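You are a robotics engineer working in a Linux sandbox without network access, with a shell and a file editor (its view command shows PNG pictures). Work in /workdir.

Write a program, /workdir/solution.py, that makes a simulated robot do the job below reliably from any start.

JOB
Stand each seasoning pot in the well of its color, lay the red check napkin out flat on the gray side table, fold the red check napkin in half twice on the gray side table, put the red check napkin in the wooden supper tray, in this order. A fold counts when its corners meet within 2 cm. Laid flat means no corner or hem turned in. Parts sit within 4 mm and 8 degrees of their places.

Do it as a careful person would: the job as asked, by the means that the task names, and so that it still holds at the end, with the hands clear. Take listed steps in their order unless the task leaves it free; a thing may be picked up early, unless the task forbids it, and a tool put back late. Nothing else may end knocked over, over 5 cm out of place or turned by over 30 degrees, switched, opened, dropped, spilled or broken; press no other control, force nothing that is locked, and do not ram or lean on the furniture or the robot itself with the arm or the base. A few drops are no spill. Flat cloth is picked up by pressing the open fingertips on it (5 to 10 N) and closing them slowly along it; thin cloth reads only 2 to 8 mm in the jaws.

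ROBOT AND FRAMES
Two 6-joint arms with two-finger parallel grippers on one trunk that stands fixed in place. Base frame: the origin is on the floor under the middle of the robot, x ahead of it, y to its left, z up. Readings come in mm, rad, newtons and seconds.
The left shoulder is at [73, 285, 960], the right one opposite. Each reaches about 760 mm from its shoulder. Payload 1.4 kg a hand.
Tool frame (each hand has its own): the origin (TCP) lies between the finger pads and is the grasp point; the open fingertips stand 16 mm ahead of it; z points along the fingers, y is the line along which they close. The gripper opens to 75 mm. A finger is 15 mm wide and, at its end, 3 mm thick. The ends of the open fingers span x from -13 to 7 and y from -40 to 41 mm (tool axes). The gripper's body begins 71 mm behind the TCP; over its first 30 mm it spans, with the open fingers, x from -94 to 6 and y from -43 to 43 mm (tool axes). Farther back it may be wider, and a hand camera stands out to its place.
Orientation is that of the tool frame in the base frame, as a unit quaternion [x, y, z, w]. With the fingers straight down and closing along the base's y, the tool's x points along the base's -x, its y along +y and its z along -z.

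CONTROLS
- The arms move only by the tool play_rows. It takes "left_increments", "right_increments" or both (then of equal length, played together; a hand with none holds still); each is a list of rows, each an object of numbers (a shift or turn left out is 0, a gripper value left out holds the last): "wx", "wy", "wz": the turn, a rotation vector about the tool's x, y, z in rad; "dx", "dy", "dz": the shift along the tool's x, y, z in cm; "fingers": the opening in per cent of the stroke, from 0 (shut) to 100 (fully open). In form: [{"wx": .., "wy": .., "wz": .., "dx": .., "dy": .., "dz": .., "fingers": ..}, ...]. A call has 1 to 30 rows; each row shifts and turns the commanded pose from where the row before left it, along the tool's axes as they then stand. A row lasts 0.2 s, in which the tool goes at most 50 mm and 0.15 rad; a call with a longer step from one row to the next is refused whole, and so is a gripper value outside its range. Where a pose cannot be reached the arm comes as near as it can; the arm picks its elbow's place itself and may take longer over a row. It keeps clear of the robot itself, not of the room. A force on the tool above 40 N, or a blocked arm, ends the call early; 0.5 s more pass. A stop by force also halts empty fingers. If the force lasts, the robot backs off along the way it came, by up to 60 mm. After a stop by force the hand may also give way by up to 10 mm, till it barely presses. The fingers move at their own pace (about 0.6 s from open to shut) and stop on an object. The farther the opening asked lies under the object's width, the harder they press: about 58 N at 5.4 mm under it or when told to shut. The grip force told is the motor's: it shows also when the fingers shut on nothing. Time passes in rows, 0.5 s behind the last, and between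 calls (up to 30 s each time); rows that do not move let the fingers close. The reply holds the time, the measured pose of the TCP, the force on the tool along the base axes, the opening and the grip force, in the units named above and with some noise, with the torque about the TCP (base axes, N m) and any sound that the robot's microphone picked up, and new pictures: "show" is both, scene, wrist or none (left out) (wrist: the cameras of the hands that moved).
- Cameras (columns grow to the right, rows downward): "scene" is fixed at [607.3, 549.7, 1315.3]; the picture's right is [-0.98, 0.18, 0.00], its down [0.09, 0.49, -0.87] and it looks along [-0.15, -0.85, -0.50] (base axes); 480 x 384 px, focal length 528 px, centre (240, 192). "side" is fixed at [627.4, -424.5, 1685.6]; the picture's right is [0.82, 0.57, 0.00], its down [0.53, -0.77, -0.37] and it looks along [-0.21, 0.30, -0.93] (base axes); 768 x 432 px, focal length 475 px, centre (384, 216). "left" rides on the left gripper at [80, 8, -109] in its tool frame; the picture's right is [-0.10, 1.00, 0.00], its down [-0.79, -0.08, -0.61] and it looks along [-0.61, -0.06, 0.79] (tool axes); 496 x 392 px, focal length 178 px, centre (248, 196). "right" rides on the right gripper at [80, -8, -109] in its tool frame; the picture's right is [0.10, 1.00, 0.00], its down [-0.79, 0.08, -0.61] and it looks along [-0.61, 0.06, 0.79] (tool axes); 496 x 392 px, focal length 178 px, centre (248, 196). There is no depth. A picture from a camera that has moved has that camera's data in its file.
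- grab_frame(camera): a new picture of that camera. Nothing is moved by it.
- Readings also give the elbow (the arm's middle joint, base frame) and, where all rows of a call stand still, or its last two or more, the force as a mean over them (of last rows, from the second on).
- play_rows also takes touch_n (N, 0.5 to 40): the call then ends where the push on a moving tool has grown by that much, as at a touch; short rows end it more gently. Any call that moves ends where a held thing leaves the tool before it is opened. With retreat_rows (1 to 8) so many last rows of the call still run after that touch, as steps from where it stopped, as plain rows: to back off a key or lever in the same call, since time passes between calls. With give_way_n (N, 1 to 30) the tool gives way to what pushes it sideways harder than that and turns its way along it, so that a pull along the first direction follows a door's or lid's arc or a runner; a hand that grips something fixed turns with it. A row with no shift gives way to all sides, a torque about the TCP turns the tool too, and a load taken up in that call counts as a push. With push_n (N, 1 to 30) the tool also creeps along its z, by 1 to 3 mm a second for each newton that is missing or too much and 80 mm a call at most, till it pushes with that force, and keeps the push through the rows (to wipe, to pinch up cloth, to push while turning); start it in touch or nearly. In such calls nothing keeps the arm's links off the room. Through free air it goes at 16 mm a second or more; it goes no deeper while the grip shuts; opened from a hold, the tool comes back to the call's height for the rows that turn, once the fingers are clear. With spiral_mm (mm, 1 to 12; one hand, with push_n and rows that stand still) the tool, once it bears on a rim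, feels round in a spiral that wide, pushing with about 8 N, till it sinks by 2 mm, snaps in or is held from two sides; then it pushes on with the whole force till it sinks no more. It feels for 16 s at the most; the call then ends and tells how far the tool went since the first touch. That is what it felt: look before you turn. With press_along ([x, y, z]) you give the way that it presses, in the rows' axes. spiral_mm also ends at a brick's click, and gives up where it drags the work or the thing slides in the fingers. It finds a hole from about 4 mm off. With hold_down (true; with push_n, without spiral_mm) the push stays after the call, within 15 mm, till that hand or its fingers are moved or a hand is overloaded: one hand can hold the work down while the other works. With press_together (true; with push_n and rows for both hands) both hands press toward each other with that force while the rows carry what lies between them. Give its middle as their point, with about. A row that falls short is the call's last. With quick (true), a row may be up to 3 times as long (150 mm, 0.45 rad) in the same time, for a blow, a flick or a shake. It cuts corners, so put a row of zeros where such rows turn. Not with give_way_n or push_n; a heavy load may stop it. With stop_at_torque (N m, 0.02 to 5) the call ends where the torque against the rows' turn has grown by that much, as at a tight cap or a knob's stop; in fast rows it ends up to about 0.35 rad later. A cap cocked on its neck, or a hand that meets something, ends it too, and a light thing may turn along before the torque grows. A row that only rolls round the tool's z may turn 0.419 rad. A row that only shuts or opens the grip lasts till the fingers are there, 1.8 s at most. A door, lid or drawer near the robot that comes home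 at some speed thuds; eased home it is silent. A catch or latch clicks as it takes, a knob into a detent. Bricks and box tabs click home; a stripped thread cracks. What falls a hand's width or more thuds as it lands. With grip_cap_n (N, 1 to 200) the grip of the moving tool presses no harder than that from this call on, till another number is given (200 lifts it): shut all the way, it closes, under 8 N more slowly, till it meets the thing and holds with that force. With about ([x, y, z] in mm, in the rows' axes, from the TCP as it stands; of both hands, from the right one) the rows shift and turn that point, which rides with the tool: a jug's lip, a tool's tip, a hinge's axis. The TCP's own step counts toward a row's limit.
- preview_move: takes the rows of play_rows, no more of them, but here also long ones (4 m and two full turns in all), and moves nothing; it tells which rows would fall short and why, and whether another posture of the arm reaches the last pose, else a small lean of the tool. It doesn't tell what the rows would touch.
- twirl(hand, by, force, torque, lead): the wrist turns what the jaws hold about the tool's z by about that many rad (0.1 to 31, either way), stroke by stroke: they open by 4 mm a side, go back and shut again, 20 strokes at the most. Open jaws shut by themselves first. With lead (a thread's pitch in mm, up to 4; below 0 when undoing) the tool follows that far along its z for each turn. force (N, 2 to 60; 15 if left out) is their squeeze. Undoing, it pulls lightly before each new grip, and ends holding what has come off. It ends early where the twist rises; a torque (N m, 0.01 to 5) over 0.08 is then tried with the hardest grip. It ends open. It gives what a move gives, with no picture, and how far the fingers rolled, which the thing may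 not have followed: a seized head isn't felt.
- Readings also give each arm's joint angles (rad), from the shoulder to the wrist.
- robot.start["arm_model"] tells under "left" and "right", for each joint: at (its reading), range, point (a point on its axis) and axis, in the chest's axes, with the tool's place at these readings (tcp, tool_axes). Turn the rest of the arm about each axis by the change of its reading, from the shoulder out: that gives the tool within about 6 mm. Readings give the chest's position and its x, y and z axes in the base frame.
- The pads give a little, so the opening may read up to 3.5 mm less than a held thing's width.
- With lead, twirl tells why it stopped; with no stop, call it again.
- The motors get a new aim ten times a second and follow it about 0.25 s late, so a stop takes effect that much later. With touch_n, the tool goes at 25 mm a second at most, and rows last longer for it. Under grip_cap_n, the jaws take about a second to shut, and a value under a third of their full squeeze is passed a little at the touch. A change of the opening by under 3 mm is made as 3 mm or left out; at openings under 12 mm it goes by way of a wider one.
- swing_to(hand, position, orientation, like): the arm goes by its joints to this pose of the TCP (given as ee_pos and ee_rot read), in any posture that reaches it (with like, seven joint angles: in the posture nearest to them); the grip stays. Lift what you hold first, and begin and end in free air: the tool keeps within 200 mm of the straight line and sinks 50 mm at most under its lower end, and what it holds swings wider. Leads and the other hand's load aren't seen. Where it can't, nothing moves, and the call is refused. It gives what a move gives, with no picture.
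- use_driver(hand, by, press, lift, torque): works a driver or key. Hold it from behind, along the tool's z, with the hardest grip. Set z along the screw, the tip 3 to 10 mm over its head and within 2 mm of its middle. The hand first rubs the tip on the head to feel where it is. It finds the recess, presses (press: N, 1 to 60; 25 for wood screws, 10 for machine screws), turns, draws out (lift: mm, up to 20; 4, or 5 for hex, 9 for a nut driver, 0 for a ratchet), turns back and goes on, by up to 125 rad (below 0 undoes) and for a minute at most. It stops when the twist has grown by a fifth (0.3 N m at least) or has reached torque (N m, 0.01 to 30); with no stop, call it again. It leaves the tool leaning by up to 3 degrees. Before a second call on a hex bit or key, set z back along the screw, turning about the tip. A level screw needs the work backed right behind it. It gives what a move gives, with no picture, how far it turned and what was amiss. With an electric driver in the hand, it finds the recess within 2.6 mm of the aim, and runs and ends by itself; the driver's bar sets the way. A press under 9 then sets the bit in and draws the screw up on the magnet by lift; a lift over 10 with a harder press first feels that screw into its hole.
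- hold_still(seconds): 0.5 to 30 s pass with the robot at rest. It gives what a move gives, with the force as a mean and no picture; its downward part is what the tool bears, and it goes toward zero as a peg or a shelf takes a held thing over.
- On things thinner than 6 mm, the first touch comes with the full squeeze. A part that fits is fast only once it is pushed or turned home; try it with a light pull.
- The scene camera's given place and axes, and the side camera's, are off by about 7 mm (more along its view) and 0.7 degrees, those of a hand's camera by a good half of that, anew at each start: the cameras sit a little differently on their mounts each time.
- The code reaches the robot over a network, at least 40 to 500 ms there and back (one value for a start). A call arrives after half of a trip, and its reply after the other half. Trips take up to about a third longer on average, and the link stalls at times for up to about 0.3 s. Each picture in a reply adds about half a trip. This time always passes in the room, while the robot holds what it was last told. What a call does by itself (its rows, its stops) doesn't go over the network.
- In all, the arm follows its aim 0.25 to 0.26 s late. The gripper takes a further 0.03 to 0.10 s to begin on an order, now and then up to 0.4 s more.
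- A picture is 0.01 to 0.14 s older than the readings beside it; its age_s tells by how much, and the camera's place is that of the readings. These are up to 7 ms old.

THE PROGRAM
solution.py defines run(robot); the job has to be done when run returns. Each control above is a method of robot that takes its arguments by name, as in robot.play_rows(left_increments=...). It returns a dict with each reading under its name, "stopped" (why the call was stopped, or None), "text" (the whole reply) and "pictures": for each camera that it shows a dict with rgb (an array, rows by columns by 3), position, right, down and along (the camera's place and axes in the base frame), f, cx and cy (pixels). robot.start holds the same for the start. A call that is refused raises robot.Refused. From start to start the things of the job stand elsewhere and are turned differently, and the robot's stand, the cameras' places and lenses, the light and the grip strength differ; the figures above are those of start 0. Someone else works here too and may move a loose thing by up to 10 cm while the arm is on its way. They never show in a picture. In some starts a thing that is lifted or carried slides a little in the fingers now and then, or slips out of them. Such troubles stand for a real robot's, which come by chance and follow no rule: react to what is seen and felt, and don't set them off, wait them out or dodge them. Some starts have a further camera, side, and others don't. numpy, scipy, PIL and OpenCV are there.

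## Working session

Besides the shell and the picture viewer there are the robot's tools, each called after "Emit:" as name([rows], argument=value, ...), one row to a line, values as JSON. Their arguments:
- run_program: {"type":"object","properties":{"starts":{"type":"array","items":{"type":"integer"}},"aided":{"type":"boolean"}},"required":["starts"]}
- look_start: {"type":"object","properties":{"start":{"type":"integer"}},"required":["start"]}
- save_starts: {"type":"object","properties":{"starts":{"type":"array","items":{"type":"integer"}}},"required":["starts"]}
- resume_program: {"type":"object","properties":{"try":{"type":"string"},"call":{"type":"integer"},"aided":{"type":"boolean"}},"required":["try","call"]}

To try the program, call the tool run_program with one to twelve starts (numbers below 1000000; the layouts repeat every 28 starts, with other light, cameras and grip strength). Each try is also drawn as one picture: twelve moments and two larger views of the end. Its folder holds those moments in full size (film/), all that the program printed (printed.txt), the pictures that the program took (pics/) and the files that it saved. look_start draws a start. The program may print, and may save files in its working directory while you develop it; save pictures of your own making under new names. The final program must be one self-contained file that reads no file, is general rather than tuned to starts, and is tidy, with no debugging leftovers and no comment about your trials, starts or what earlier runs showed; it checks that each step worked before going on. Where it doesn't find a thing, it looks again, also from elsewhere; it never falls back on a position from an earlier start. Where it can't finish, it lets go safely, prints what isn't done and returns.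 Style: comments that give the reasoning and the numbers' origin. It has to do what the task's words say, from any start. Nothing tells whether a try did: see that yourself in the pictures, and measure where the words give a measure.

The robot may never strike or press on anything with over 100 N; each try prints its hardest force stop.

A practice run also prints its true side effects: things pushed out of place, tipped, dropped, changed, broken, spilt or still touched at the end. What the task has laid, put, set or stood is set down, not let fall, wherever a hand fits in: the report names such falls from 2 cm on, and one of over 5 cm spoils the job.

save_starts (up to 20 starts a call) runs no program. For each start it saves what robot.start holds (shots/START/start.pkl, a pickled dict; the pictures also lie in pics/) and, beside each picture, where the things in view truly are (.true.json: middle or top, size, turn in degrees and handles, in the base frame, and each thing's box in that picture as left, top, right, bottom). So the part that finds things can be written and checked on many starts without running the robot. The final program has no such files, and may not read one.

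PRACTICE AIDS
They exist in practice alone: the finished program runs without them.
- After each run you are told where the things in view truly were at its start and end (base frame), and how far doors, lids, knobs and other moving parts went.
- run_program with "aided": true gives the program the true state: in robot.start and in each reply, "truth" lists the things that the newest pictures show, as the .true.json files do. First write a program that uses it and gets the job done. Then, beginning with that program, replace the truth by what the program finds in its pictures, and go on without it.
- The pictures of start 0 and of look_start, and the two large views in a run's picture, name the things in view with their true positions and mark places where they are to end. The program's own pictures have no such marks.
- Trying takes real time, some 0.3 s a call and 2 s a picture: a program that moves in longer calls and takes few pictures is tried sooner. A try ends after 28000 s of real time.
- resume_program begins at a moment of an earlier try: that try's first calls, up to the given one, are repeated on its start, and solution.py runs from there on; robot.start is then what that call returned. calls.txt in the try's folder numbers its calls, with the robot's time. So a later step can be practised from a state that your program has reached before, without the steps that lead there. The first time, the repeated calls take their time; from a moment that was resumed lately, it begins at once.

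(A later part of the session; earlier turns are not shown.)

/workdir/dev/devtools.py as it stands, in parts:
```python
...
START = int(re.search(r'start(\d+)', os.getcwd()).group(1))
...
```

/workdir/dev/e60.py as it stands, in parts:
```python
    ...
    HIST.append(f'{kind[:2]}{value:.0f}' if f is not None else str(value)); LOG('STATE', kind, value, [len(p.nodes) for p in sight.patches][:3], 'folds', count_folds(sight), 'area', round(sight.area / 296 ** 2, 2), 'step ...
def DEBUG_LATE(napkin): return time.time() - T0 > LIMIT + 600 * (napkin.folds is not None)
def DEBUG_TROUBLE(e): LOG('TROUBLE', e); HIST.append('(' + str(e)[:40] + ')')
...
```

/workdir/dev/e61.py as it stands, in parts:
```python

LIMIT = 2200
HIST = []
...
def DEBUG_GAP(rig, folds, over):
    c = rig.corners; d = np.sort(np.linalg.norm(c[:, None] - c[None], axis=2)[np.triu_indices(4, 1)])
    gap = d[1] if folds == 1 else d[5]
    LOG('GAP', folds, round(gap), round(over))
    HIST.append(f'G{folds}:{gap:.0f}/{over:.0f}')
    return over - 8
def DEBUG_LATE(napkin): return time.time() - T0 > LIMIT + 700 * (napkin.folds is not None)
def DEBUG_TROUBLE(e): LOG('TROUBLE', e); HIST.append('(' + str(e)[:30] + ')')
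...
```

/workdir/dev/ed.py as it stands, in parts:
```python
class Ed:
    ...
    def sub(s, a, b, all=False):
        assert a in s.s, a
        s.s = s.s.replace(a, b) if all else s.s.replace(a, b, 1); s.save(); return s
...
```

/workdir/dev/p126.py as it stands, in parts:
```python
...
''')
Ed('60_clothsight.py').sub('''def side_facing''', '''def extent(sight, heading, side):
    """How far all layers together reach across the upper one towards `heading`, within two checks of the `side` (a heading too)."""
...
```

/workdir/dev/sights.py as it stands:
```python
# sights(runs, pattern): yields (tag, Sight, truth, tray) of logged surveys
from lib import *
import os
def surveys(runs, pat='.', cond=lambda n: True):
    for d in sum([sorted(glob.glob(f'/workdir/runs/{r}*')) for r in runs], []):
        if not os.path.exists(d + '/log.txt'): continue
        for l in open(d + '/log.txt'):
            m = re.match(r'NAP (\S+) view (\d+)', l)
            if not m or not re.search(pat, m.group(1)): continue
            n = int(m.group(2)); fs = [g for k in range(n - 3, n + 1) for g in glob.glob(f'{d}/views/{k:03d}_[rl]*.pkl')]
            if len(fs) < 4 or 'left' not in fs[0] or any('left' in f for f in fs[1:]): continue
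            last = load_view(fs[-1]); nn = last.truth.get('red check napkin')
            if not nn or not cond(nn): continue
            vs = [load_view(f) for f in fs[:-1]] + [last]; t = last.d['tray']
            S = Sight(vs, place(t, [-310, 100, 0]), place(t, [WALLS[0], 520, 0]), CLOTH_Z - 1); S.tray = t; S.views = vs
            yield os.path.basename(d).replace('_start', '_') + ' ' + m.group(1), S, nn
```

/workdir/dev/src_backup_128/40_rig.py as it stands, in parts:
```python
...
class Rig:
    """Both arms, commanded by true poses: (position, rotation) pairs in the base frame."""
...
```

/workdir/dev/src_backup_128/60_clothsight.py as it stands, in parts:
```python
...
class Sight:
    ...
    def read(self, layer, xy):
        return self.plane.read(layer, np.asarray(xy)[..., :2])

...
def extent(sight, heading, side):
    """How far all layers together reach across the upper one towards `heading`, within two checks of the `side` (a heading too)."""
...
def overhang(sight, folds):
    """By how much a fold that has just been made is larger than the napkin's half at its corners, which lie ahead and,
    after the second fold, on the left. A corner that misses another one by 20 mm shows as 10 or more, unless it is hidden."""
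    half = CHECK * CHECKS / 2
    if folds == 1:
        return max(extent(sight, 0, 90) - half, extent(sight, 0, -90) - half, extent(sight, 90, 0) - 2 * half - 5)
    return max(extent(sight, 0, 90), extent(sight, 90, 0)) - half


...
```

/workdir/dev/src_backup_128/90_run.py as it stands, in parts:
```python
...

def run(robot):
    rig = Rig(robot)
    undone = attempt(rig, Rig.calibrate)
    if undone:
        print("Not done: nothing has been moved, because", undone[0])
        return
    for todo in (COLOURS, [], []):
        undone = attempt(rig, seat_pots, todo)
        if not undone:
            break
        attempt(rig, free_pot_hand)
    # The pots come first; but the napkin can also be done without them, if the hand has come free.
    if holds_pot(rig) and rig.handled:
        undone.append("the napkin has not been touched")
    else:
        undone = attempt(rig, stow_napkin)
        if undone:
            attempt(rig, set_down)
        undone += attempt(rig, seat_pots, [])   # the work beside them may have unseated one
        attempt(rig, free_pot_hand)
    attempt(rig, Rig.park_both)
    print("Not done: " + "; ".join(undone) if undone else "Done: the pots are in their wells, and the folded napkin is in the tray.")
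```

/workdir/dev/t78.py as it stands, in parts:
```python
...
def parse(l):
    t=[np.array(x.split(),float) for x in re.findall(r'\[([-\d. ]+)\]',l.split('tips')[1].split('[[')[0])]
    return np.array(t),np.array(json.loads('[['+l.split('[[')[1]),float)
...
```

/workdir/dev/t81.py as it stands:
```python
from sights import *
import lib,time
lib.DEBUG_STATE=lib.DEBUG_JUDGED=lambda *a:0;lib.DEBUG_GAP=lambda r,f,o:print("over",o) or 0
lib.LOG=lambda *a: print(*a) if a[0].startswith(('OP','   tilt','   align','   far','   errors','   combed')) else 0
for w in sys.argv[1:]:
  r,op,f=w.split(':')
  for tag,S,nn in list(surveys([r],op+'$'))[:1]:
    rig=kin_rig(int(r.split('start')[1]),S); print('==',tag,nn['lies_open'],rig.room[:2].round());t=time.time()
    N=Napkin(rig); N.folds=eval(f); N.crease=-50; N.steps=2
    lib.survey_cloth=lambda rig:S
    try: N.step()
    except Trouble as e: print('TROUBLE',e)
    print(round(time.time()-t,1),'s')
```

```bash
cd /workdir/dev; sed -i 's/N.steps=2$/N.steps=2; N.spreader.flips=2*(f=="None")/' t81.py; sed -i "s/'   combed'/'   combed','   corners','   options'/" t81.py; grep "NAP op" ../runs/128_start182/log.txt | sed -n '8,12p' | cut -c1-150; (for w in 128_start182:op9:None 128_start182:op11:None 128_start178:op12:None 128_start181:op12:None 128_start183:op12:None 128_start179:op13:2 128_start179:op10:1; do (python3 t81.py $w 2>&1 | cut -c1-260 > /tmp/o_${w//:/_}.txt) & done; wait); cat /tmp/o_128*; nproc
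```

```text
NAP op7 view 83 [[-277, 165, 735], [-25, 212, 744], [15, 458, 741], [-277, 455, 734]] 0.97 749.0 sides [290, 257, 249, 292] t 680.5 real 847 call 0
NAP op8 view 91 [[46, 164, 741], [-207, 203, 746], [-247, 457, 741], [48, 450, 741]] 0.99 752.0 sides [286, 256, 257, 295] t 749.6 real 920 call 0
NAP op9 view 95 [[15, 156, 741], [-241, 201, 750], [-271, 456, 735], [23, 443, 741]] 0.98 755.0 sides [287, 260, 257, 294] t 808.5 real 966 call 0
NAP op10 view 103 [[-246, 164, 744], [3, 212, 744], [48, 452, 741], [-247, 453, 743]] 1.0 749.0 sides [289, 254, 244, 295] t 878.4 real 1050 call 0
NAP op11 view 107 [[-276, 167, 736], [-27, 214, 745], [16, 458, 741], [-278, 453, 734]] 0.97 748.0 sides [286, 254, 248, 294] t 938.4 real 1096 call 0
== 128_178 op12 0.56 [ 534. -433.]
   corners [(1, np.int64(1))]
   options [(688, 'Sp', 86), (687, 'Sp', 86), (674, 'Sp', 86), (420, 'Sp', -71), (344, 'Sp', -71), (170, 'Sp', -4), (93, 'Sp', 179)] best 665 whim 0
OP wide 86 337 313 [[4.0, 373.0], [-181.0, 390.0]]
11.7 s
== 128_179 op10 0.5 [ 534. -381.]
OP scoopFolding [[-276.0, 396.0], [-274.0, 286.0]] (54, (-28, 0), [(-90, 44, 28), (90, 44, -28)])
   tilt -28 0 54
OP undo
7.5 s
== 128_179 op13 0.27 [ 534. -381.]
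OP tray -55.33761089141392 247.00565641297263 -58.586346436490494 (3, array([ 27., -68., 772.]), [(32, 12, 0), (32, 12, 0), (45, 12, 0), (20, 20, 0), (0, 20, 0), (0, 20, 0), (0, 20, 0), (0, 20, 0), (0, 20, 0), (0, 20, 0)])
1.0 s
== 128_181 op12 0.73 [ 534. -385.]
   corners [(1, np.int64(1))]
   options [(631, 'Sp', 89), (580, 'Sp', 85), (560, 'Sp', 89), (486, 'Sp', -92), (429, 'Sp', -91), (421, 'Sp', -91), (320, 'Sp', -89)] best 614 whim 0
OP wide 89 281 313 [[-36.0, 391.0], [-221.0, 419.0]]
11.1 s
== 128_182 op11 0.97 [ 533. -431.]
   corners [(1, np.int64(1)), (0, -1), (5, 1), (0, 1), (0, -1)]
   options [(952, 'Sp', 92), (771, 'Sp', 92), (700, 'Sp', 91), (688, 'Sp', -90), (678, 'Sp', 93), (659, 'Sp', 92), (557, 'Sp', -91)] best 926 whim 0
OP wide 92 602 313 [[-31.0, 451.0], [-221.0, 448.0]]
10.8 s
== 128_182 op9 0.98 [ 533. -431.]
   corners [(1, np.int64(1)), (4, -1), (0, 1), (0, 1), (0, -1)]
   options [(868, 'Sp', -92), (836, 'Sp', -91), (772, 'Sp', 88), (757, 'Sp', -92), (677, 'Sp', -92), (596, 'Sp', -3), (596, 'Sp', -3)] best 748 whim 0
OP wide 88 602 313 [[-27.0, 441.0], [-217.0, 446.0]]
11.0 s
== 128_183 op12 0.88 [ 535. -433.]
   corners [(1, np.int64(1))]
   options [(768, 'Sp', -91), (577, 'Sp', -92), (514, 'Sp', -92), (510, 'Sp', -91), (397, 'Sp', -6), (379, 'Sp', -4), (365, 'Sp', -4)] best 479 whim 0
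OP hem -91 340 313 [[-227.0, 212.0], [-87.0, 211.0]]
11.1 s
2
```

```bash
cd /workdir/dev; python3 - <<'EOF'
from ed import Ed
Ed('60_clothsight.py').sub('    return max(extent(sight, 0, 90), extent(sight, 90, 0)) - half','    return max(extent(sight, 0, 90), extent(sight, 90, 0) - 5) - half')
s=open('e61.py').read()
s=s.replace('LIMIT = 2200','LIMIT = 2050').replace('return over - 8','return over - 8 * (folds == 2)').replace('LIMIT + 700','LIMIT + 600')
s=s[:s.index('def run(robot):')]+'''_run, _calibrate = run, Rig.calibrate
def _cal(rig):
    r = _calibrate(rig); pickle.dump((rig.cal.state, rig.cal.cov, rig.fixed), open(f'/workdir/cache/{START}.pkl', 'wb')); return r
Rig.calibrate = _cal
def run(robot):
    try: _run(robot)
    finally: print(*HIST)
'''
open('e63.py','w').write(s)
EOF
cd ..; python3 dev/build.py src/90_run.py dev/devtools.py dev/cloth3.py dev/e63.py; python3 -m pyflakes solution.py 2>/dev/null | head; python3 -c "import ast;ast.parse(open('solution.py').read())"; cp -r src dev/src_backup_134; sed -n 220,260p src/40_rig.py
```

```text
        for view in views:
            if view.name in self.fixed:
                self.cal.see_tray(view, rough=True)
        self.room = self.cal.tray.copy()
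        self.park("left")
        tours = {"right": [(-110, 0, 960, 0, 10, 0), (-90, 30, 900, -40, 5, 10), (-100, 60, 940, -30, 15, -10),
                           (-140, 20, 880, 15, 0, -8), (-80, 90, 960, 10, 15, 12)],
                 "left": [(-70, 60, 960, -70, 30, 0), (-90, 60, 900, -45, 35, 12), (-60, 80, 920, -90, 30, -15),
                          (-60, 70, 990, -60, 40, 0), (-70, 90, 880, -65, 25, 5)]}
        seen = []
        for hand, tour in tours.items():
            poses = [self.vantage(hand, place(self.cal.tray, [x, y, 750]), *angles) for x, y, *angles in tour]
            views = [self.look_from(hand, pose) for pose in poses if pose]
            self.cal.see_fingertips(views)
            fits = 0
            for view in views + views[:2]:
                view.free[:] = 1
                self.cal.pose_view(view)
                view.hide_hand(view.tool, view.opening)
                fits += self.cal.see_tray(view, rough=fits < 2)
            if fits < 2:
                raise Trouble(f"the {hand} hand's camera does not find the tray")
            self.park(hand)
            seen += views
        self.room = self.cal.tray.copy()
        return seen
```

Emit:
run_program(starts=[188,189,190,191,192,193,194,195,196,197,198,199], aided=true)

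```text
start 188: the program ran to its end; ended at 1668 s after 902 calls; force stops 0; side effects: none; picture: runs/134_start188/film.png
truly, at the start (base frame, mm): white seasoning pot middle [345.0, -383.0, 768.0], turned -35.0 degrees; black seasoning pot middle [334.0, -261.0, 768.0], turned 86.0 degrees; red seasoning pot middle [322.0, -493.0, 768.0], turned -101.0 degrees; green seasoning pot middle [498.0, -214.0, 768.0], turned 179.0 degrees; red check napkin middle [474.0, -35.0, 758.0], its own corners [[436.0, -28.0, 741.0], [456.0, -106.0, 742.0], [519.0, -99.0, 741.0], [502.0, 94.0, 741.0]], 21% lying open; gray side table top [485.0, 65.0, 740.0], turned -90.0 degrees; wooden supper tray top [557.0, -380.0, 745.0], turned -90.0 degrees; wooden supper tray middle [530.0, -380.0, 752.0], turned -90.0 degrees; piston ring middle [420.0, 170.0, 744.0], turned -90.0 degrees; roll of ground lamb middle [510.0, 167.0, 777.0], turned -90.0 degrees; small ceramic coaster middle [510.0, 167.0, 743.0], turned 0.0 degrees; piston middle [425.0, 255.0, 757.0], turned -90.0 degrees; hand wheel middle [347.0, 285.0, 747.0], turned -90.0 degrees; stuffer barrel middle [510.0, 249.0, 782.0], turned -90.0 degrees
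truly, at the end (base frame, mm): white seasoning pot middle [420.0, -299.0, 774.0], turned -77.0 degrees; black seasoning pot middle [419.0, -353.0, 774.0], turned 86.0 degrees; red seasoning pot middle [418.0, -406.0, 774.0], turned -71.0 degrees; green seasoning pot middle [420.0, -460.0, 774.0], turned 178.0 degrees; red check napkin middle [415.0, -88.0, 742.0], its own corners [[299.0, -255.0, 741.0], [573.0, -211.0, 741.0], [537.0, 70.0, 756.0], [272.0, 14.0, 755.0]], 95% lying open; gray side table top [485.0, 65.0, 740.0], turned -90.0 degrees; wooden supper tray top [557.0, -380.0, 745.0], turned -90.0 degrees; hand wheel middle [347.0, 285.0, 747.0], turned -90.0 degrees; piston middle [425.0, 255.0, 757.0], turned -90.0 degrees; piston ring middle [420.0, 170.0, 744.0], turned -90.0 degrees; stuffer base middle [473.0, 385.0, 820.0], turned -90.0 degrees; stuffer barrel middle [510.0, 249.0, 782.0], turned -90.0 degrees; wooden supper tray middle [530.0, -380.0, 752.0], turned -90.0 degrees; roll of ground lamb middle [510.0, 167.0, 777.0], turned -90.0 degrees; small ceramic coaster middle [510.0, 167.0, 743.0], turned 0.0 degrees; leaflet middle [629.0, 385.0, 887.0], turned -90.0 degrees
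Not done: the napkin is not laid flat
0.21 0.24 0.3 0.3 0.35 0.49 0.91 0.93 0.92 0.95 0.92 0.94 fl263 fl262 fl264 fl266 0.96 0.97 0.96 0.88

start 189: the program ran to its end; ended at 1747 s after 938 calls; force stops 0; side effects: none; picture: runs/134_start189/film.png
truly, at the start (base frame, mm): white seasoning pot middle [310.0, -398.0, 768.0], turned 167.0 degrees; black seasoning pot middle [315.0, -247.0, 768.0], turned 75.0 degrees; red seasoning pot middle [323.0, -488.0, 768.0], turned -74.0 degrees; green seasoning pot middle [383.0, -172.0, 768.0], turned 114.0 degrees; red check napkin middle [468.0, -109.0, 757.0], its own corners [[429.0, -104.0, 741.0], [456.0, -177.0, 741.0], [533.0, -158.0, 742.0], [522.0, 25.0, 741.0]], 24% lying open; gray side table top [485.0, 15.0, 740.0], turned -90.0 degrees; wooden supper tray top [557.0, -430.0, 745.0], turned -90.0 degrees; wooden supper tray middle [530.0, -430.0, 752.0], turned -90.0 degrees; piston ring middle [420.0, 120.0, 744.0], turned -90.0 degrees; roll of ground lamb middle [510.0, 117.0, 777.0], turned -90.0 degrees; hand wheel middle [347.0, 235.0, 747.0], turned -90.0 degrees; piston middle [425.0, 205.0, 757.0], turned -90.0 degrees; small ceramic coaster middle [510.0, 117.0, 743.0], turned 0.0 degrees; stuffer barrel middle [510.0, 199.0, 782.0], turned -90.0 degrees
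truly, at the end (base frame, mm): white seasoning pot middle [420.0, -348.0, 774.0], turned -148.0 degrees; black seasoning pot middle [420.0, -402.0, 774.0], turned 75.0 degrees; red seasoning pot middle [419.0, -456.0, 774.0], turned -165.0 degrees; green seasoning pot middle [419.0, -510.0, 774.0], turned 115.0 degrees; red check napkin middle [555.0, -435.0, 750.0], its own corners [[489.0, -362.0, 747.0], [500.0, -372.0, 757.0], [485.0, -374.0, 758.0], [492.0, -360.0, 746.0]], 24% lying open; gray side table top [485.0, 15.0, 740.0], turned -90.0 degrees; wooden supper tray top [557.0, -430.0, 745.0], turned -90.0 degrees; stuffing nozzle middle [350.0, 332.0, 750.0], turned 0.0 degrees; spindle middle [355.0, 440.0, 784.0], turned 0.0 degrees; hand wheel middle [347.0, 235.0, 747.0], turned -90.0 degrees; spindle holder middle [355.0, 440.0, 755.0], turned -90.0 degrees; brass nut middle [333.0, 507.0, 747.0], turned 0.0 degrees; piston middle [425.0, 205.0, 757.0], turned -90.0 degrees; stuffer base middle [473.0, 335.0, 820.0], turned -90.0 degrees; post sleeve middle [390.0, 520.0, 752.0], turned -90.0 degrees; brass nut middle [333.0, 565.0, 747.0], turned 0.0 degrees
Done: the pots are in their wells, and the folded napkin is in the tray.
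0.24 0.26 0.57 0.56 0.44 0.91 0.9 0.87 0.89 0.89 0.83 0.87 fl280 fl278 G1:23/4 st23 st21 st21 G2:20/10 sq20 sq20 BAY[4, 15, 17, 18, 18, 20] 2 True

start 190: the program ran to its end; ended at 1162 s after 734 calls; force stops 0; side effects: none; picture: runs/134_start190/film.png
truly, at the start (base frame, mm): white seasoning pot middle [310.0, -396.0, 768.0], turned -88.0 degrees; black seasoning pot middle [435.0, -218.0, 768.0], turned 5.0 degrees; red seasoning pot middle [319.0, -493.0, 768.0], turned -64.0 degrees; green seasoning pot middle [348.0, -304.0, 768.0], turned -79.0 degrees; red check napkin middle [509.0, -88.0, 759.0], its own corners [[459.0, -92.0, 741.0], [493.0, -165.0, 741.0], [566.0, -139.0, 741.0], [538.0, 53.0, 741.0]], 24% lying open; gray side table top [485.0, 65.0, 740.0], turned -90.0 degrees; wooden supper tray top [557.0, -380.0, 745.0], turned -90.0 degrees; piston ring middle [420.0, 170.0, 744.0], turned -90.0 degrees; wooden supper tray middle [530.0, -380.0, 752.0], turned -90.0 degrees; roll of ground lamb middle [510.0, 167.0, 777.0], turned -90.0 degrees; small ceramic coaster middle [510.0, 167.0, 743.0], turned 0.0 degrees; piston middle [425.0, 255.0, 757.0], turned -90.0 degrees; hand wheel middle [347.0, 285.0, 747.0], turned -90.0 degrees; stuffer barrel middle [510.0, 249.0, 782.0], turned -90.0 degrees
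truly, at the end (base frame, mm): white seasoning pot middle [419.0, -300.0, 774.0], turned -41.0 degrees; black seasoning pot middle [419.0, -352.0, 774.0], turned 7.0 degrees; red seasoning pot middle [419.0, -407.0, 774.0], turned -34.0 degrees; green seasoning pot middle [420.0, -460.0, 774.0], turned -81.0 degrees; red check napkin middle [560.0, -391.0, 749.0], its own corners [[504.0, -310.0, 747.0], [510.0, -317.0, 754.0], [507.0, -308.0, 748.0], [505.0, -308.0, 747.0]], 25% lying open; gray side table top [485.0, 65.0, 740.0], turned -90.0 degrees; wooden supper tray top [557.0, -380.0, 745.0], turned -90.0 degrees; hand wheel middle [347.0, 285.0, 747.0], turned -90.0 degrees; stuffing nozzle middle [350.0, 382.0, 750.0], turned 0.0 degrees; spindle middle [355.0, 490.0, 784.0], turned 0.0 degrees; spindle holder middle [355.0, 490.0, 755.0], turned -90.0 degrees; piston middle [425.0, 255.0, 757.0], turned -90.0 degrees; piston ring middle [420.0, 170.0, 744.0], turned -90.0 degrees; stuffer base middle [473.0, 385.0, 820.0], turned -90.0 degrees; stuffer barrel middle [510.0, 249.0, 782.0], turned -90.0 degrees; wooden supper tray middle [530.0, -380.0, 752.0], turned -90.0 degrees
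Done: the pots are in their wells, and the folded napkin is in the tray.
0.24 0.35 0.5 0.76 0.84 fl281 fl286 G1:9/3 st9 st8 st9 G2:9/2 sq9 sq9 BAY[2, 2, 4, 11, 12, 12] 2 True

start 191: the program ran to its end; ended at 1624 s after 962 calls; force stops 0; side effects: none; picture: runs/134_start191/film.png
truly, at the start (base frame, mm): white seasoning pot middle [347.0, -409.0, 768.0], turned -23.0 degrees; black seasoning pot middle [411.0, -123.0, 768.0], turned -8.0 degrees; red seasoning pot middle [346.0, -208.0, 768.0], turned 118.0 degrees; green seasoning pot middle [311.0, -274.0, 768.0], turned -51.0 degrees; red check napkin middle [560.0, 12.0, 757.0], its own corners [[490.0, 22.0, 741.0], [504.0, -73.0, 741.0], [638.0, -16.0, 744.0], [568.0, 128.0, 741.0]], 25% lying open; gray side table top [485.0, 115.0, 740.0], turned -90.0 degrees; wooden supper tray top [557.0, -330.0, 745.0], turned -90.0 degrees; wooden supper tray middle [530.0, -330.0, 752.0], turned -90.0 degrees; piston ring middle [420.0, 220.0, 744.0], turned -90.0 degrees; roll of ground lamb middle [510.0, 217.0, 777.0], turned -90.0 degrees; hand wheel middle [347.0, 335.0, 747.0], turned -90.0 degrees; small ceramic coaster middle [510.0, 217.0, 743.0], turned 0.0 degrees; piston middle [425.0, 305.0, 757.0], turned -90.0 degrees; stuffer barrel middle [510.0, 299.0, 782.0], turned -90.0 degrees; stuffing nozzle middle [350.0, 432.0, 750.0], turned 0.0 degrees
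truly, at the end (base frame, mm): white seasoning pot middle [418.0, -250.0, 774.0], turned -38.0 degrees; black seasoning pot middle [418.0, -303.0, 774.0], turned -9.0 degrees; red seasoning pot middle [418.0, -356.0, 774.0], turned 178.0 degrees; green seasoning pot middle [420.0, -410.0, 774.0], turned -46.0 degrees; red check napkin middle [432.0, -21.0, 741.0], its own corners [[584.0, 120.0, 745.0], [568.0, -156.0, 753.0], [283.0, -167.0, 747.0], [288.0, 125.0, 741.0]], 98% lying open; gray side table top [485.0, 115.0, 740.0], turned -90.0 degrees; wooden supper tray top [557.0, -330.0, 745.0], turned -90.0 degrees; hand wheel middle [347.0, 335.0, 747.0], turned -90.0 degrees; piston middle [425.0, 305.0, 757.0], turned -90.0 degrees; piston ring middle [420.0, 220.0, 744.0], turned -90.0 degrees; stuffer barrel middle [510.0, 299.0, 782.0], turned -90.0 degrees; stuffer base middle [473.0, 435.0, 820.0], turned -90.0 degrees; roll of ground lamb middle [510.0, 217.0, 777.0], turned -90.0 degrees; wooden supper tray middle [530.0, -330.0, 752.0], turned -90.0 degrees; small ceramic coaster middle [510.0, 217.0, 743.0], turned 0.0 degrees; leaflet middle [629.0, 435.0, 887.0], turned -90.0 degrees
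Not done: the napkin is not laid flat
0.25 0.54 0.85 0.88 0.94 0.98 0.99 0.96 0.99 0.95 0.99 0.99 0.86 0.77 0.94 0.93 0.97 0.98

start 192: the program ran to its end; ended at 1856 s after 1076 calls; force stops 0; side effects: none; picture: runs/134_start192/film.png
truly, at the start (base frame, mm): white seasoning pot middle [388.0, -359.0, 768.0], turned -174.0 degrees; black seasoning pot middle [417.0, -159.0, 768.0], turned 23.0 degrees; red seasoning pot middle [397.0, -442.0, 768.0], turned -106.0 degrees; green seasoning pot middle [351.0, -240.0, 768.0], turned 18.0 degrees; red check napkin middle [528.0, 26.0, 759.0], its own corners [[471.0, 19.0, 745.0], [530.0, -49.0, 741.0], [580.0, -23.0, 745.0], [505.0, 168.0, 742.0]], 23% lying open; gray side table top [535.0, 115.0, 740.0], turned -90.0 degrees; wooden supper tray top [607.0, -330.0, 745.0], turned -90.0 degrees; wooden supper tray middle [580.0, -330.0, 752.0], turned -90.0 degrees; piston ring middle [470.0, 220.0, 744.0], turned -90.0 degrees; hand wheel middle [397.0, 335.0, 747.0], turned -90.0 degrees; roll of ground lamb middle [560.0, 217.0, 777.0], turned -90.0 degrees; piston middle [475.0, 305.0, 757.0], turned -90.0 degrees; small ceramic coaster middle [560.0, 217.0, 743.0], turned 0.0 degrees; stuffer barrel middle [560.0, 299.0, 782.0], turned -90.0 degrees
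truly, at the end (base frame, mm): white seasoning pot middle [469.0, -254.0, 774.0], turned -129.0 degrees; black seasoning pot middle [467.0, -306.0, 774.0], turned 23.0 degrees; red seasoning pot middle [469.0, -361.0, 774.0], turned -32.0 degrees; green seasoning pot middle [469.0, -414.0, 774.0], turned -59.0 degrees; red check napkin middle [457.0, -23.0, 741.0], its own corners [[608.0, 123.0, 741.0], [314.0, 121.0, 732.0], [310.0, -163.0, 734.0], [564.0, -122.0, 741.0]], 98% lying open; gray side table top [535.0, 115.0, 740.0], turned -90.0 degrees; wooden supper tray top [606.0, -334.0, 745.0], turned -90.0 degrees; hand wheel middle [397.0, 335.0, 747.0], turned -90.0 degrees; piston middle [475.0, 305.0, 757.0], turned -90.0 degrees; piston ring middle [470.0, 220.0, 744.0], turned -90.0 degrees; stuffer barrel middle [560.0, 299.0, 782.0], turned -90.0 degrees; stuffer base middle [523.0, 435.0, 820.0], turned -90.0 degrees; roll of ground lamb middle [560.0, 217.0, 777.0], turned -90.0 degrees; wooden supper tray middle [579.0, -334.0, 752.0], turned -90.0 degrees; small ceramic coaster middle [560.0, 217.0, 743.0], turned 0.0 degrees
Not done: the napkin is not laid flat
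0.23 0.29 0.66 0.61 0.75 0.85 fl280 fl288 fl284 fl283 fl287 fl278 fl261 fl280 0.95 fl277 0.96 0.95 0.96 0.92 0.95 0.97

start 193: the program ran to its end; ended at 1943 s after 1128 calls; force stops 0; side effects: none; picture: runs/134_start193/film.png
truly, at the start (base frame, mm): white seasoning pot middle [426.0, -249.0, 768.0], turned 69.0 degrees; black seasoning pot middle [496.0, -282.0, 768.0], turned 70.0 degrees; red seasoning pot middle [380.0, -528.0, 768.0], turned 55.0 degrees; green seasoning pot middle [381.0, -435.0, 768.0], turned 83.0 degrees; red check napkin middle [549.0, -175.0, 759.0], its own corners [[499.0, -199.0, 746.0], [566.0, -252.0, 741.0], [621.0, -195.0, 741.0], [548.0, -50.0, 741.0]], 23% lying open; gray side table top [535.0, -35.0, 740.0], turned -90.0 degrees; wooden supper tray top [607.0, -480.0, 745.0], turned -90.0 degrees; piston ring middle [470.0, 70.0, 744.0], turned -90.0 degrees; hand wheel middle [397.0, 185.0, 747.0], turned -90.0 degrees; piston middle [475.0, 155.0, 757.0], turned -90.0 degrees; roll of ground lamb middle [560.0, 67.0, 777.0], turned -90.0 degrees; small ceramic coaster middle [560.0, 67.0, 743.0], turned 0.0 degrees; stuffer barrel middle [560.0, 149.0, 782.0], turned -90.0 degrees; stuffing nozzle middle [400.0, 282.0, 750.0], turned 0.0 degrees; door middle [-250.0, -672.0, 999.0], turned to 0.0 degrees (shut 0.0, open 100.0); stuffer base middle [523.0, 285.0, 820.0], turned -90.0 degrees
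truly, at the end (base frame, mm): white seasoning pot middle [470.0, -398.0, 774.0], turned 114.0 degrees; black seasoning pot middle [469.0, -452.0, 774.0], turned 115.0 degrees; red seasoning pot middle [468.0, -506.0, 774.0], turned 55.0 degrees; green seasoning pot middle [468.0, -560.0, 774.0], turned 97.0 degrees; red check napkin middle [444.0, -134.0, 746.0], its own corners [[509.0, -69.0, 751.0], [503.0, -60.0, 742.0], [491.0, -55.0, 741.0], [467.0, -180.0, 749.0]], 25% lying open; gray side table top [535.0, -35.0, 740.0], turned -90.0 degrees; wooden supper tray top [607.0, -480.0, 745.0], turned -90.0 degrees; spindle middle [405.0, 390.0, 784.0], turned 0.0 degrees; stuffing nozzle middle [400.0, 282.0, 750.0], turned 0.0 degrees; spindle holder middle [405.0, 390.0, 755.0], turned -90.0 degrees; brass nut middle [383.0, 457.0, 747.0], turned 0.0 degrees; hand wheel middle [397.0, 185.0, 747.0], turned -90.0 degrees; brass nut middle [383.0, 515.0, 747.0], turned 0.0 degrees; post sleeve middle [440.0, 470.0, 752.0], turned -90.0 degrees; post sleeve middle [440.0, 520.0, 752.0], turned -90.0 degrees; stuffer base middle [523.0, 285.0, 820.0], turned -90.0 degrees
truly, parts that move: door turns from 0 (shut) to 100 (open) degrees: 0 at the start, 0 to 0 on the way, 0 at the end
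Not done: the napkin is not laid flat
0.23 0.29 0.72 0.74 0.74 0.77 0.76 0.77 0.76 0.77 0.78 0.5 0.79 0.85 0.97 fl281 fl283 fl286 G1:13/4 st13 st26 st26 st29 st30 0.27

start 194: the program ran to its end; ended at 1512 s after 911 calls; force stops 0; side effects: none; picture: runs/134_start194/film.png
truly, at the start (base frame, mm): white seasoning pot middle [411.0, -325.0, 768.0], turned -154.0 degrees; black seasoning pot middle [349.0, -401.0, 768.0], turned 99.0 degrees; red seasoning pot middle [347.0, -525.0, 768.0], turned -21.0 degrees; green seasoning pot middle [333.0, -311.0, 768.0], turned 12.0 degrees; red check napkin middle [545.0, -208.0, 762.0], its own corners [[503.0, -203.0, 741.0], [511.0, -285.0, 741.0], [595.0, -263.0, 742.0], [589.0, -87.0, 741.0]], 23% lying open; gray side table top [485.0, -35.0, 740.0], turned -90.0 degrees; wooden supper tray top [557.0, -480.0, 745.0], turned -90.0 degrees; piston ring middle [420.0, 70.0, 744.0], turned -90.0 degrees; hand wheel middle [347.0, 185.0, 747.0], turned -90.0 degrees; roll of ground lamb middle [510.0, 67.0, 777.0], turned -90.0 degrees; piston middle [425.0, 155.0, 757.0], turned -90.0 degrees; wooden supper tray middle [530.0, -480.0, 752.0], turned -90.0 degrees; small ceramic coaster middle [510.0, 67.0, 743.0], turned 0.0 degrees; stuffer barrel middle [510.0, 149.0, 782.0], turned -90.0 degrees; stuffing nozzle middle [350.0, 282.0, 750.0], turned 0.0 degrees; stuffer base middle [473.0, 285.0, 820.0], turned -90.0 degrees
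truly, at the end (base frame, mm): white seasoning pot middle [420.0, -398.0, 774.0], turned -154.0 degrees; black seasoning pot middle [420.0, -454.0, 774.0], turned 9.0 degrees; red seasoning pot middle [420.0, -506.0, 774.0], turned -21.0 degrees; green seasoning pot middle [420.0, -560.0, 774.0], turned 26.0 degrees; red check napkin middle [463.0, -187.0, 743.0], its own corners [[331.0, -26.0, 741.0], [552.0, -98.0, 747.0], [600.0, -338.0, 742.0], [317.0, -313.0, 747.0]], 91% lying open; gray side table top [485.0, -35.0, 740.0], turned -90.0 degrees; wooden supper tray top [557.0, -480.0, 745.0], turned -90.0 degrees; spindle middle [355.0, 390.0, 784.0], turned 0.0 degrees; stuffing nozzle middle [350.0, 282.0, 750.0], turned 0.0 degrees; spindle holder middle [355.0, 390.0, 755.0], turned -90.0 degrees; brass nut middle [333.0, 457.0, 747.0], turned 0.0 degrees; hand wheel middle [347.0, 185.0, 747.0], turned -90.0 degrees; post sleeve middle [390.0, 470.0, 752.0], turned -90.0 degrees; brass nut middle [333.0, 515.0, 747.0], turned 0.0 degrees; stuffer base middle [473.0, 285.0, 820.0], turned -90.0 degrees; post sleeve middle [390.0, 520.0, 752.0], turned -90.0 degrees
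Not done: the napkin is not laid flat
0.23 0.19 0.2 0.36 0.26 0.57 0.91 0.93 0.94 0.96 0.95 0.92 0.95 0.98 0.98 0.95 0.98 0.96

start 195: the program ran to its end; ended at 1478 s after 919 calls; force stops 0; side effects: none; picture: runs/134_start195/film.png
truly, at the start (base frame, mm): white seasoning pot middle [384.0, -142.0, 768.0], turned 171.0 degrees; black seasoning pot middle [330.0, -359.0, 768.0], turned 146.0 degrees; red seasoning pot middle [344.0, -500.0, 768.0], turned 44.0 degrees; green seasoning pot middle [335.0, -204.0, 768.0], turned -144.0 degrees; red check napkin middle [523.0, -29.0, 761.0], its own corners [[479.0, -21.0, 743.0], [506.0, -101.0, 741.0], [567.0, -91.0, 757.0], [534.0, 101.0, 744.0]], 20% lying open; gray side table top [485.0, 65.0, 740.0], turned -90.0 degrees; wooden supper tray top [557.0, -380.0, 745.0], turned -90.0 degrees; piston ring middle [420.0, 170.0, 744.0], turned -90.0 degrees; wooden supper tray middle [530.0, -380.0, 752.0], turned -90.0 degrees; roll of ground lamb middle [510.0, 167.0, 777.0], turned -90.0 degrees; hand wheel middle [347.0, 285.0, 747.0], turned -90.0 degrees; piston middle [425.0, 255.0, 757.0], turned -90.0 degrees; small ceramic coaster middle [510.0, 167.0, 743.0], turned 0.0 degrees; stuffer barrel middle [510.0, 249.0, 782.0], turned -90.0 degrees; stuffing nozzle middle [350.0, 382.0, 750.0], turned 0.0 degrees
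truly, at the end (base frame, mm): white seasoning pot middle [420.0, -299.0, 774.0], turned -144.0 degrees; black seasoning pot middle [418.0, -352.0, 774.0], turned 146.0 degrees; red seasoning pot middle [325.0, -477.0, 757.0], turned 90.0 degrees; green seasoning pot middle [420.0, -460.0, 774.0], turned -129.0 degrees; red check napkin middle [429.0, -77.0, 743.0], its own corners [[284.0, -217.0, 748.0], [298.0, 69.0, 753.0], [579.0, 56.0, 741.0], [545.0, -209.0, 752.0]], 91% lying open; gray side table top [485.0, 65.0, 740.0], turned -90.0 degrees; wooden supper tray top [557.0, -380.0, 745.0], turned -90.0 degrees; hand wheel middle [347.0, 285.0, 747.0], turned -90.0 degrees; stuffing nozzle middle [350.0, 382.0, 750.0], turned 0.0 degrees; spindle middle [355.0, 490.0, 784.0], turned 0.0 degrees; spindle holder middle [355.0, 490.0, 755.0], turned -90.0 degrees; piston middle [425.0, 255.0, 757.0], turned -90.0 degrees; piston ring middle [420.0, 170.0, 744.0], turned -90.0 degrees; stuffer base middle [473.0, 385.0, 820.0], turned -90.0 degrees; brass nut middle [333.0, 557.0, 747.0], turned 0.0 degrees; stuffer barrel middle [510.0, 249.0, 782.0], turned -90.0 degrees
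Not done: the napkin is not laid flat; the right hand has no way to [ 326. -484.  820.]
0.2 0.22 0.21 0.16 0.19 0.24 0.39 0.63 0.82 0.87

start 196: the program ran to its end; ended at 1846 s after 869 calls; force stops 0; side effects: none; picture: runs/134_start196/film.png
truly, at the start (base frame, mm): white seasoning pot middle [400.0, -352.0, 768.0], turned -81.0 degrees; black seasoning pot middle [431.0, -206.0, 768.0], turned -16.0 degrees; red seasoning pot middle [360.0, -457.0, 768.0], turned -40.0 degrees; green seasoning pot middle [460.0, -122.0, 768.0], turned 116.0 degrees; red check napkin middle [564.0, -43.0, 760.0], its own corners [[528.0, -45.0, 751.0], [586.0, -106.0, 741.0], [626.0, -69.0, 741.0], [582.0, 73.0, 742.0]], 19% lying open; gray side table top [535.0, 65.0, 740.0], turned -90.0 degrees; wooden supper tray top [607.0, -380.0, 745.0], turned -90.0 degrees; piston ring middle [470.0, 170.0, 744.0], turned -90.0 degrees; hand wheel middle [397.0, 285.0, 747.0], turned -90.0 degrees; wooden supper tray middle [580.0, -380.0, 752.0], turned -90.0 degrees; roll of ground lamb middle [560.0, 167.0, 777.0], turned -90.0 degrees; piston middle [475.0, 255.0, 757.0], turned -90.0 degrees; small ceramic coaster middle [560.0, 167.0, 743.0], turned 0.0 degrees; stuffer barrel middle [560.0, 249.0, 782.0], turned -90.0 degrees; stuffing nozzle middle [400.0, 382.0, 750.0], turned 0.0 degrees
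truly, at the end (base frame, mm): white seasoning pot middle [470.0, -299.0, 774.0], turned -96.0 degrees; black seasoning pot middle [470.0, -352.0, 774.0], turned -16.0 degrees; red seasoning pot middle [469.0, -406.0, 774.0], turned 46.0 degrees; green seasoning pot middle [470.0, -461.0, 774.0], turned 117.0 degrees; red check napkin middle [609.0, -392.0, 750.0], its own corners [[553.0, -313.0, 751.0], [546.0, -318.0, 756.0], [546.0, -328.0, 751.0], [549.0, -313.0, 747.0]], 25% lying open; gray side table top [535.0, 65.0, 740.0], turned -90.0 degrees; wooden supper tray top [607.0, -380.0, 745.0], turned -90.0 degrees; hand wheel middle [397.0, 285.0, 747.0], turned -90.0 degrees; stuffing nozzle middle [400.0, 382.0, 750.0], turned 0.0 degrees; spindle middle [405.0, 490.0, 784.0], turned 0.0 degrees; spindle holder middle [405.0, 490.0, 755.0], turned -90.0 degrees; piston middle [475.0, 255.0, 757.0], turned -90.0 degrees; piston ring middle [470.0, 170.0, 744.0], turned -90.0 degrees; stuffer base middle [523.0, 385.0, 820.0], turned -90.0 degrees; stuffer barrel middle [560.0, 249.0, 782.0], turned -90.0 degrees; wooden supper tray middle [580.0, -380.0, 752.0], turned -90.0 degrees
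Done: the pots are in their wells, and the folded napkin is in the tray.
0.19 0.3 0.29 0.31 0.46 0.69 0.73 0.78 0.94 0.96 fl286 fl286 G1:10/5 st10 st10 st9 G2:11/8 sq11 sq11 BAY[6, 10, 11, 11, 16, 17] 2 True

start 197: the program ran to its end; ended at 1121 s after 608 calls; force stops 0; side effects: none; picture: runs/134_start197/film.png
truly, at the start (base frame, mm): white seasoning pot middle [321.0, -299.0, 768.0], turned 87.0 degrees; black seasoning pot middle [359.0, -157.0, 768.0], turned 9.0 degrees; red seasoning pot middle [346.0, -380.0, 768.0], turned -90.0 degrees; green seasoning pot middle [331.0, -216.0, 768.0], turned -114.0 degrees; red check napkin middle [485.0, -67.0, 758.0], its own corners [[423.0, -73.0, 745.0], [472.0, -153.0, 741.0], [546.0, -97.0, 741.0], [483.0, 70.0, 741.0]], 24% lying open; gray side table top [485.0, 115.0, 740.0], turned -90.0 degrees; wooden supper tray top [557.0, -330.0, 745.0], turned -90.0 degrees; wooden supper tray middle [530.0, -330.0, 752.0], turned -90.0 degrees; piston ring middle [420.0, 220.0, 744.0], turned -90.0 degrees; roll of ground lamb middle [510.0, 217.0, 777.0], turned -90.0 degrees; small ceramic coaster middle [510.0, 217.0, 743.0], turned 0.0 degrees; piston middle [425.0, 305.0, 757.0], turned -90.0 degrees; hand wheel middle [347.0, 335.0, 747.0], turned -90.0 degrees; stuffer barrel middle [510.0, 299.0, 782.0], turned -90.0 degrees
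truly, at the end (base frame, mm): white seasoning pot middle [419.0, -249.0, 774.0], turned 87.0 degrees; black seasoning pot middle [420.0, -303.0, 774.0], turned 99.0 degrees; red seasoning pot middle [418.0, -357.0, 774.0], turned -90.0 degrees; green seasoning pot middle [418.0, -412.0, 774.0], turned -60.0 degrees; red check napkin middle [554.0, -337.0, 749.0], its own corners [[492.0, -257.0, 747.0], [503.0, -275.0, 748.0], [496.0, -255.0, 749.0], [496.0, -269.0, 752.0]], 26% lying open; gray side table top [485.0, 115.0, 740.0], turned -90.0 degrees; wooden supper tray top [557.0, -330.0, 745.0], turned -90.0 degrees; hand wheel middle [347.0, 335.0, 747.0], turned -90.0 degrees; stuffing nozzle middle [350.0, 432.0, 750.0], turned 0.0 degrees; piston middle [425.0, 305.0, 757.0], turned -90.0 degrees; piston ring middle [420.0, 220.0, 744.0], turned -90.0 degrees; spindle middle [355.0, 540.0, 784.0], turned 0.0 degrees; spindle holder middle [355.0, 540.0, 755.0], turned -90.0 degrees; stuffer barrel middle [510.0, 299.0, 782.0], turned -90.0 degrees; stuffer base middle [473.0, 435.0, 820.0], turned -90.0 degrees; roll of ground lamb middle [510.0, 217.0, 777.0], turned -90.0 degrees
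Done: the pots are in their wells, and the folded napkin is in the tray.
0.24 0.34 0.88 0.94 fl282 fl289 G1:24/1 st24 st23 st24 G2:23/1 sq23 sq22 BAY[5, 10, 14, 14, 21, 21] 2 True

start 198: the program ran to its end; ended at 1369 s after 1083 calls; force stops 0; side effects: none; picture: runs/134_start198/film.png
truly, at the start (base frame, mm): white seasoning pot middle [329.0, -428.0, 768.0], turned -112.0 degrees; black seasoning pot middle [310.0, -197.0, 768.0], turned -134.0 degrees; red seasoning pot middle [338.0, -493.0, 768.0], turned 104.0 degrees; green seasoning pot middle [311.0, -328.0, 768.0], turned 124.0 degrees; red check napkin middle [563.0, -46.0, 759.0], its own corners [[503.0, -40.0, 743.0], [545.0, -116.0, 741.0], [611.0, -105.0, 741.0], [561.0, 63.0, 741.0]], 21% lying open; gray side table top [485.0, 65.0, 740.0], turned -90.0 degrees; wooden supper tray top [557.0, -380.0, 745.0], turned -90.0 degrees; wooden supper tray middle [530.0, -380.0, 752.0], turned -90.0 degrees; piston ring middle [420.0, 170.0, 744.0], turned -90.0 degrees; roll of ground lamb middle [510.0, 167.0, 777.0], turned -90.0 degrees; small ceramic coaster middle [510.0, 167.0, 743.0], turned 0.0 degrees; piston middle [425.0, 255.0, 757.0], turned -90.0 degrees; hand wheel middle [347.0, 285.0, 747.0], turned -90.0 degrees; stuffer barrel middle [510.0, 249.0, 782.0], turned -90.0 degrees
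truly, at the end (base frame, mm): white seasoning pot middle [420.0, -299.0, 774.0], turned -112.0 degrees; black seasoning pot middle [419.0, -353.0, 774.0], turned -135.0 degrees; red seasoning pot middle [428.0, -414.0, 776.0], turned -160.0 degrees; green seasoning pot middle [420.0, -460.0, 774.0], turned 123.0 degrees; red check napkin middle [555.0, -389.0, 750.0], its own corners [[491.0, -306.0, 747.0], [496.0, -309.0, 747.0], [499.0, -319.0, 751.0], [501.0, -313.0, 750.0]], 26% lying open; gray side table top [485.0, 65.0, 740.0], turned -90.0 degrees; wooden supper tray top [557.0, -380.0, 745.0], turned -90.0 degrees; hand wheel middle [347.0, 285.0, 747.0], turned -90.0 degrees; stuffing nozzle middle [350.0, 382.0, 750.0], turned 0.0 degrees; piston middle [425.0, 255.0, 757.0], turned -90.0 degrees; piston ring middle [420.0, 170.0, 744.0], turned -90.0 degrees; stuffer base middle [473.0, 385.0, 820.0], turned -90.0 degrees; stuffer barrel middle [510.0, 249.0, 782.0], turned -90.0 degrees; wooden supper tray middle [530.0, -380.0, 752.0], turned -90.0 degrees; roll of ground lamb middle [510.0, 167.0, 777.0], turned -90.0 degrees; crossbar middle [443.0, 560.0, 746.0], turned -90.0 degrees
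Not done: not seated: the red pot
0.21 0.3 0.92 fl278 G1:12/1 st12 st12 st12 G2:9/5 sq9 sq8 BAY[6, 6, 7, 11, 13, 16] 2 True

start 199: the program ran to its end; ended at 1227 s after 650 calls; force stops 0; side effects: none; picture: runs/134_start199/film.png
truly, at the start (base frame, mm): white seasoning pot middle [364.0, -115.0, 768.0], turned 25.0 degrees; black seasoning pot middle [348.0, -172.0, 768.0], turned -169.0 degrees; red seasoning pot middle [343.0, -420.0, 768.0], turned -83.0 degrees; green seasoning pot middle [334.0, -265.0, 768.0], turned 175.0 degrees; red check napkin middle [453.0, 10.0, 762.0], its own corners [[399.0, 4.0, 741.0], [447.0, -70.0, 741.0], [501.0, -39.0, 755.0], [434.0, 132.0, 741.0]], 19% lying open; gray side table top [485.0, 115.0, 740.0], turned -90.0 degrees; wooden supper tray top [557.0, -330.0, 745.0], turned -90.0 degrees; piston ring middle [420.0, 220.0, 744.0], turned -90.0 degrees; wooden supper tray middle [530.0, -330.0, 752.0], turned -90.0 degrees; roll of ground lamb middle [510.0, 217.0, 777.0], turned -90.0 degrees; hand wheel middle [347.0, 335.0, 747.0], turned -90.0 degrees; piston middle [425.0, 305.0, 757.0], turned -90.0 degrees; small ceramic coaster middle [510.0, 217.0, 743.0], turned 0.0 degrees; stuffer barrel middle [510.0, 299.0, 782.0], turned -90.0 degrees
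truly, at the end (base frame, mm): white seasoning pot middle [418.0, -249.0, 774.0], turned -20.0 degrees; black seasoning pot middle [419.0, -302.0, 774.0], turned -155.0 degrees; red seasoning pot middle [419.0, -358.0, 774.0], turned 7.0 degrees; green seasoning pot middle [418.0, -411.0, 774.0], turned 175.0 degrees; red check napkin middle [556.0, -335.0, 751.0], its own corners [[485.0, -258.0, 747.0], [487.0, -258.0, 747.0], [492.0, -260.0, 749.0], [615.0, -345.0, 748.0]], 25% lying open; gray side table top [485.0, 115.0, 740.0], turned -90.0 degrees; wooden supper tray top [557.0, -330.0, 745.0], turned -90.0 degrees; hand wheel middle [347.0, 335.0, 747.0], turned -90.0 degrees; stuffing nozzle middle [350.0, 432.0, 750.0], turned 0.0 degrees; piston middle [425.0, 305.0, 757.0], turned -90.0 degrees; piston ring middle [420.0, 220.0, 744.0], turned -90.0 degrees; spindle middle [355.0, 540.0, 784.0], turned 0.0 degrees; spindle holder middle [355.0, 540.0, 755.0], turned -90.0 degrees; stuffer barrel middle [510.0, 299.0, 782.0], turned -90.0 degrees; stuffer base middle [473.0, 435.0, 820.0], turned -90.0 degrees; roll of ground lamb middle [510.0, 217.0, 777.0], turned -90.0 degrees
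Done: the pots are in their wells, and the folded napkin is in the tray.
0.19 0.29 0.4 0.9 0.94 fl284 fl283 G1:10/1 st10 st10 st9 G2:157/5 sq157 sq157 BAY[2, 6, 8, 150, 155, 156] 2 True
```

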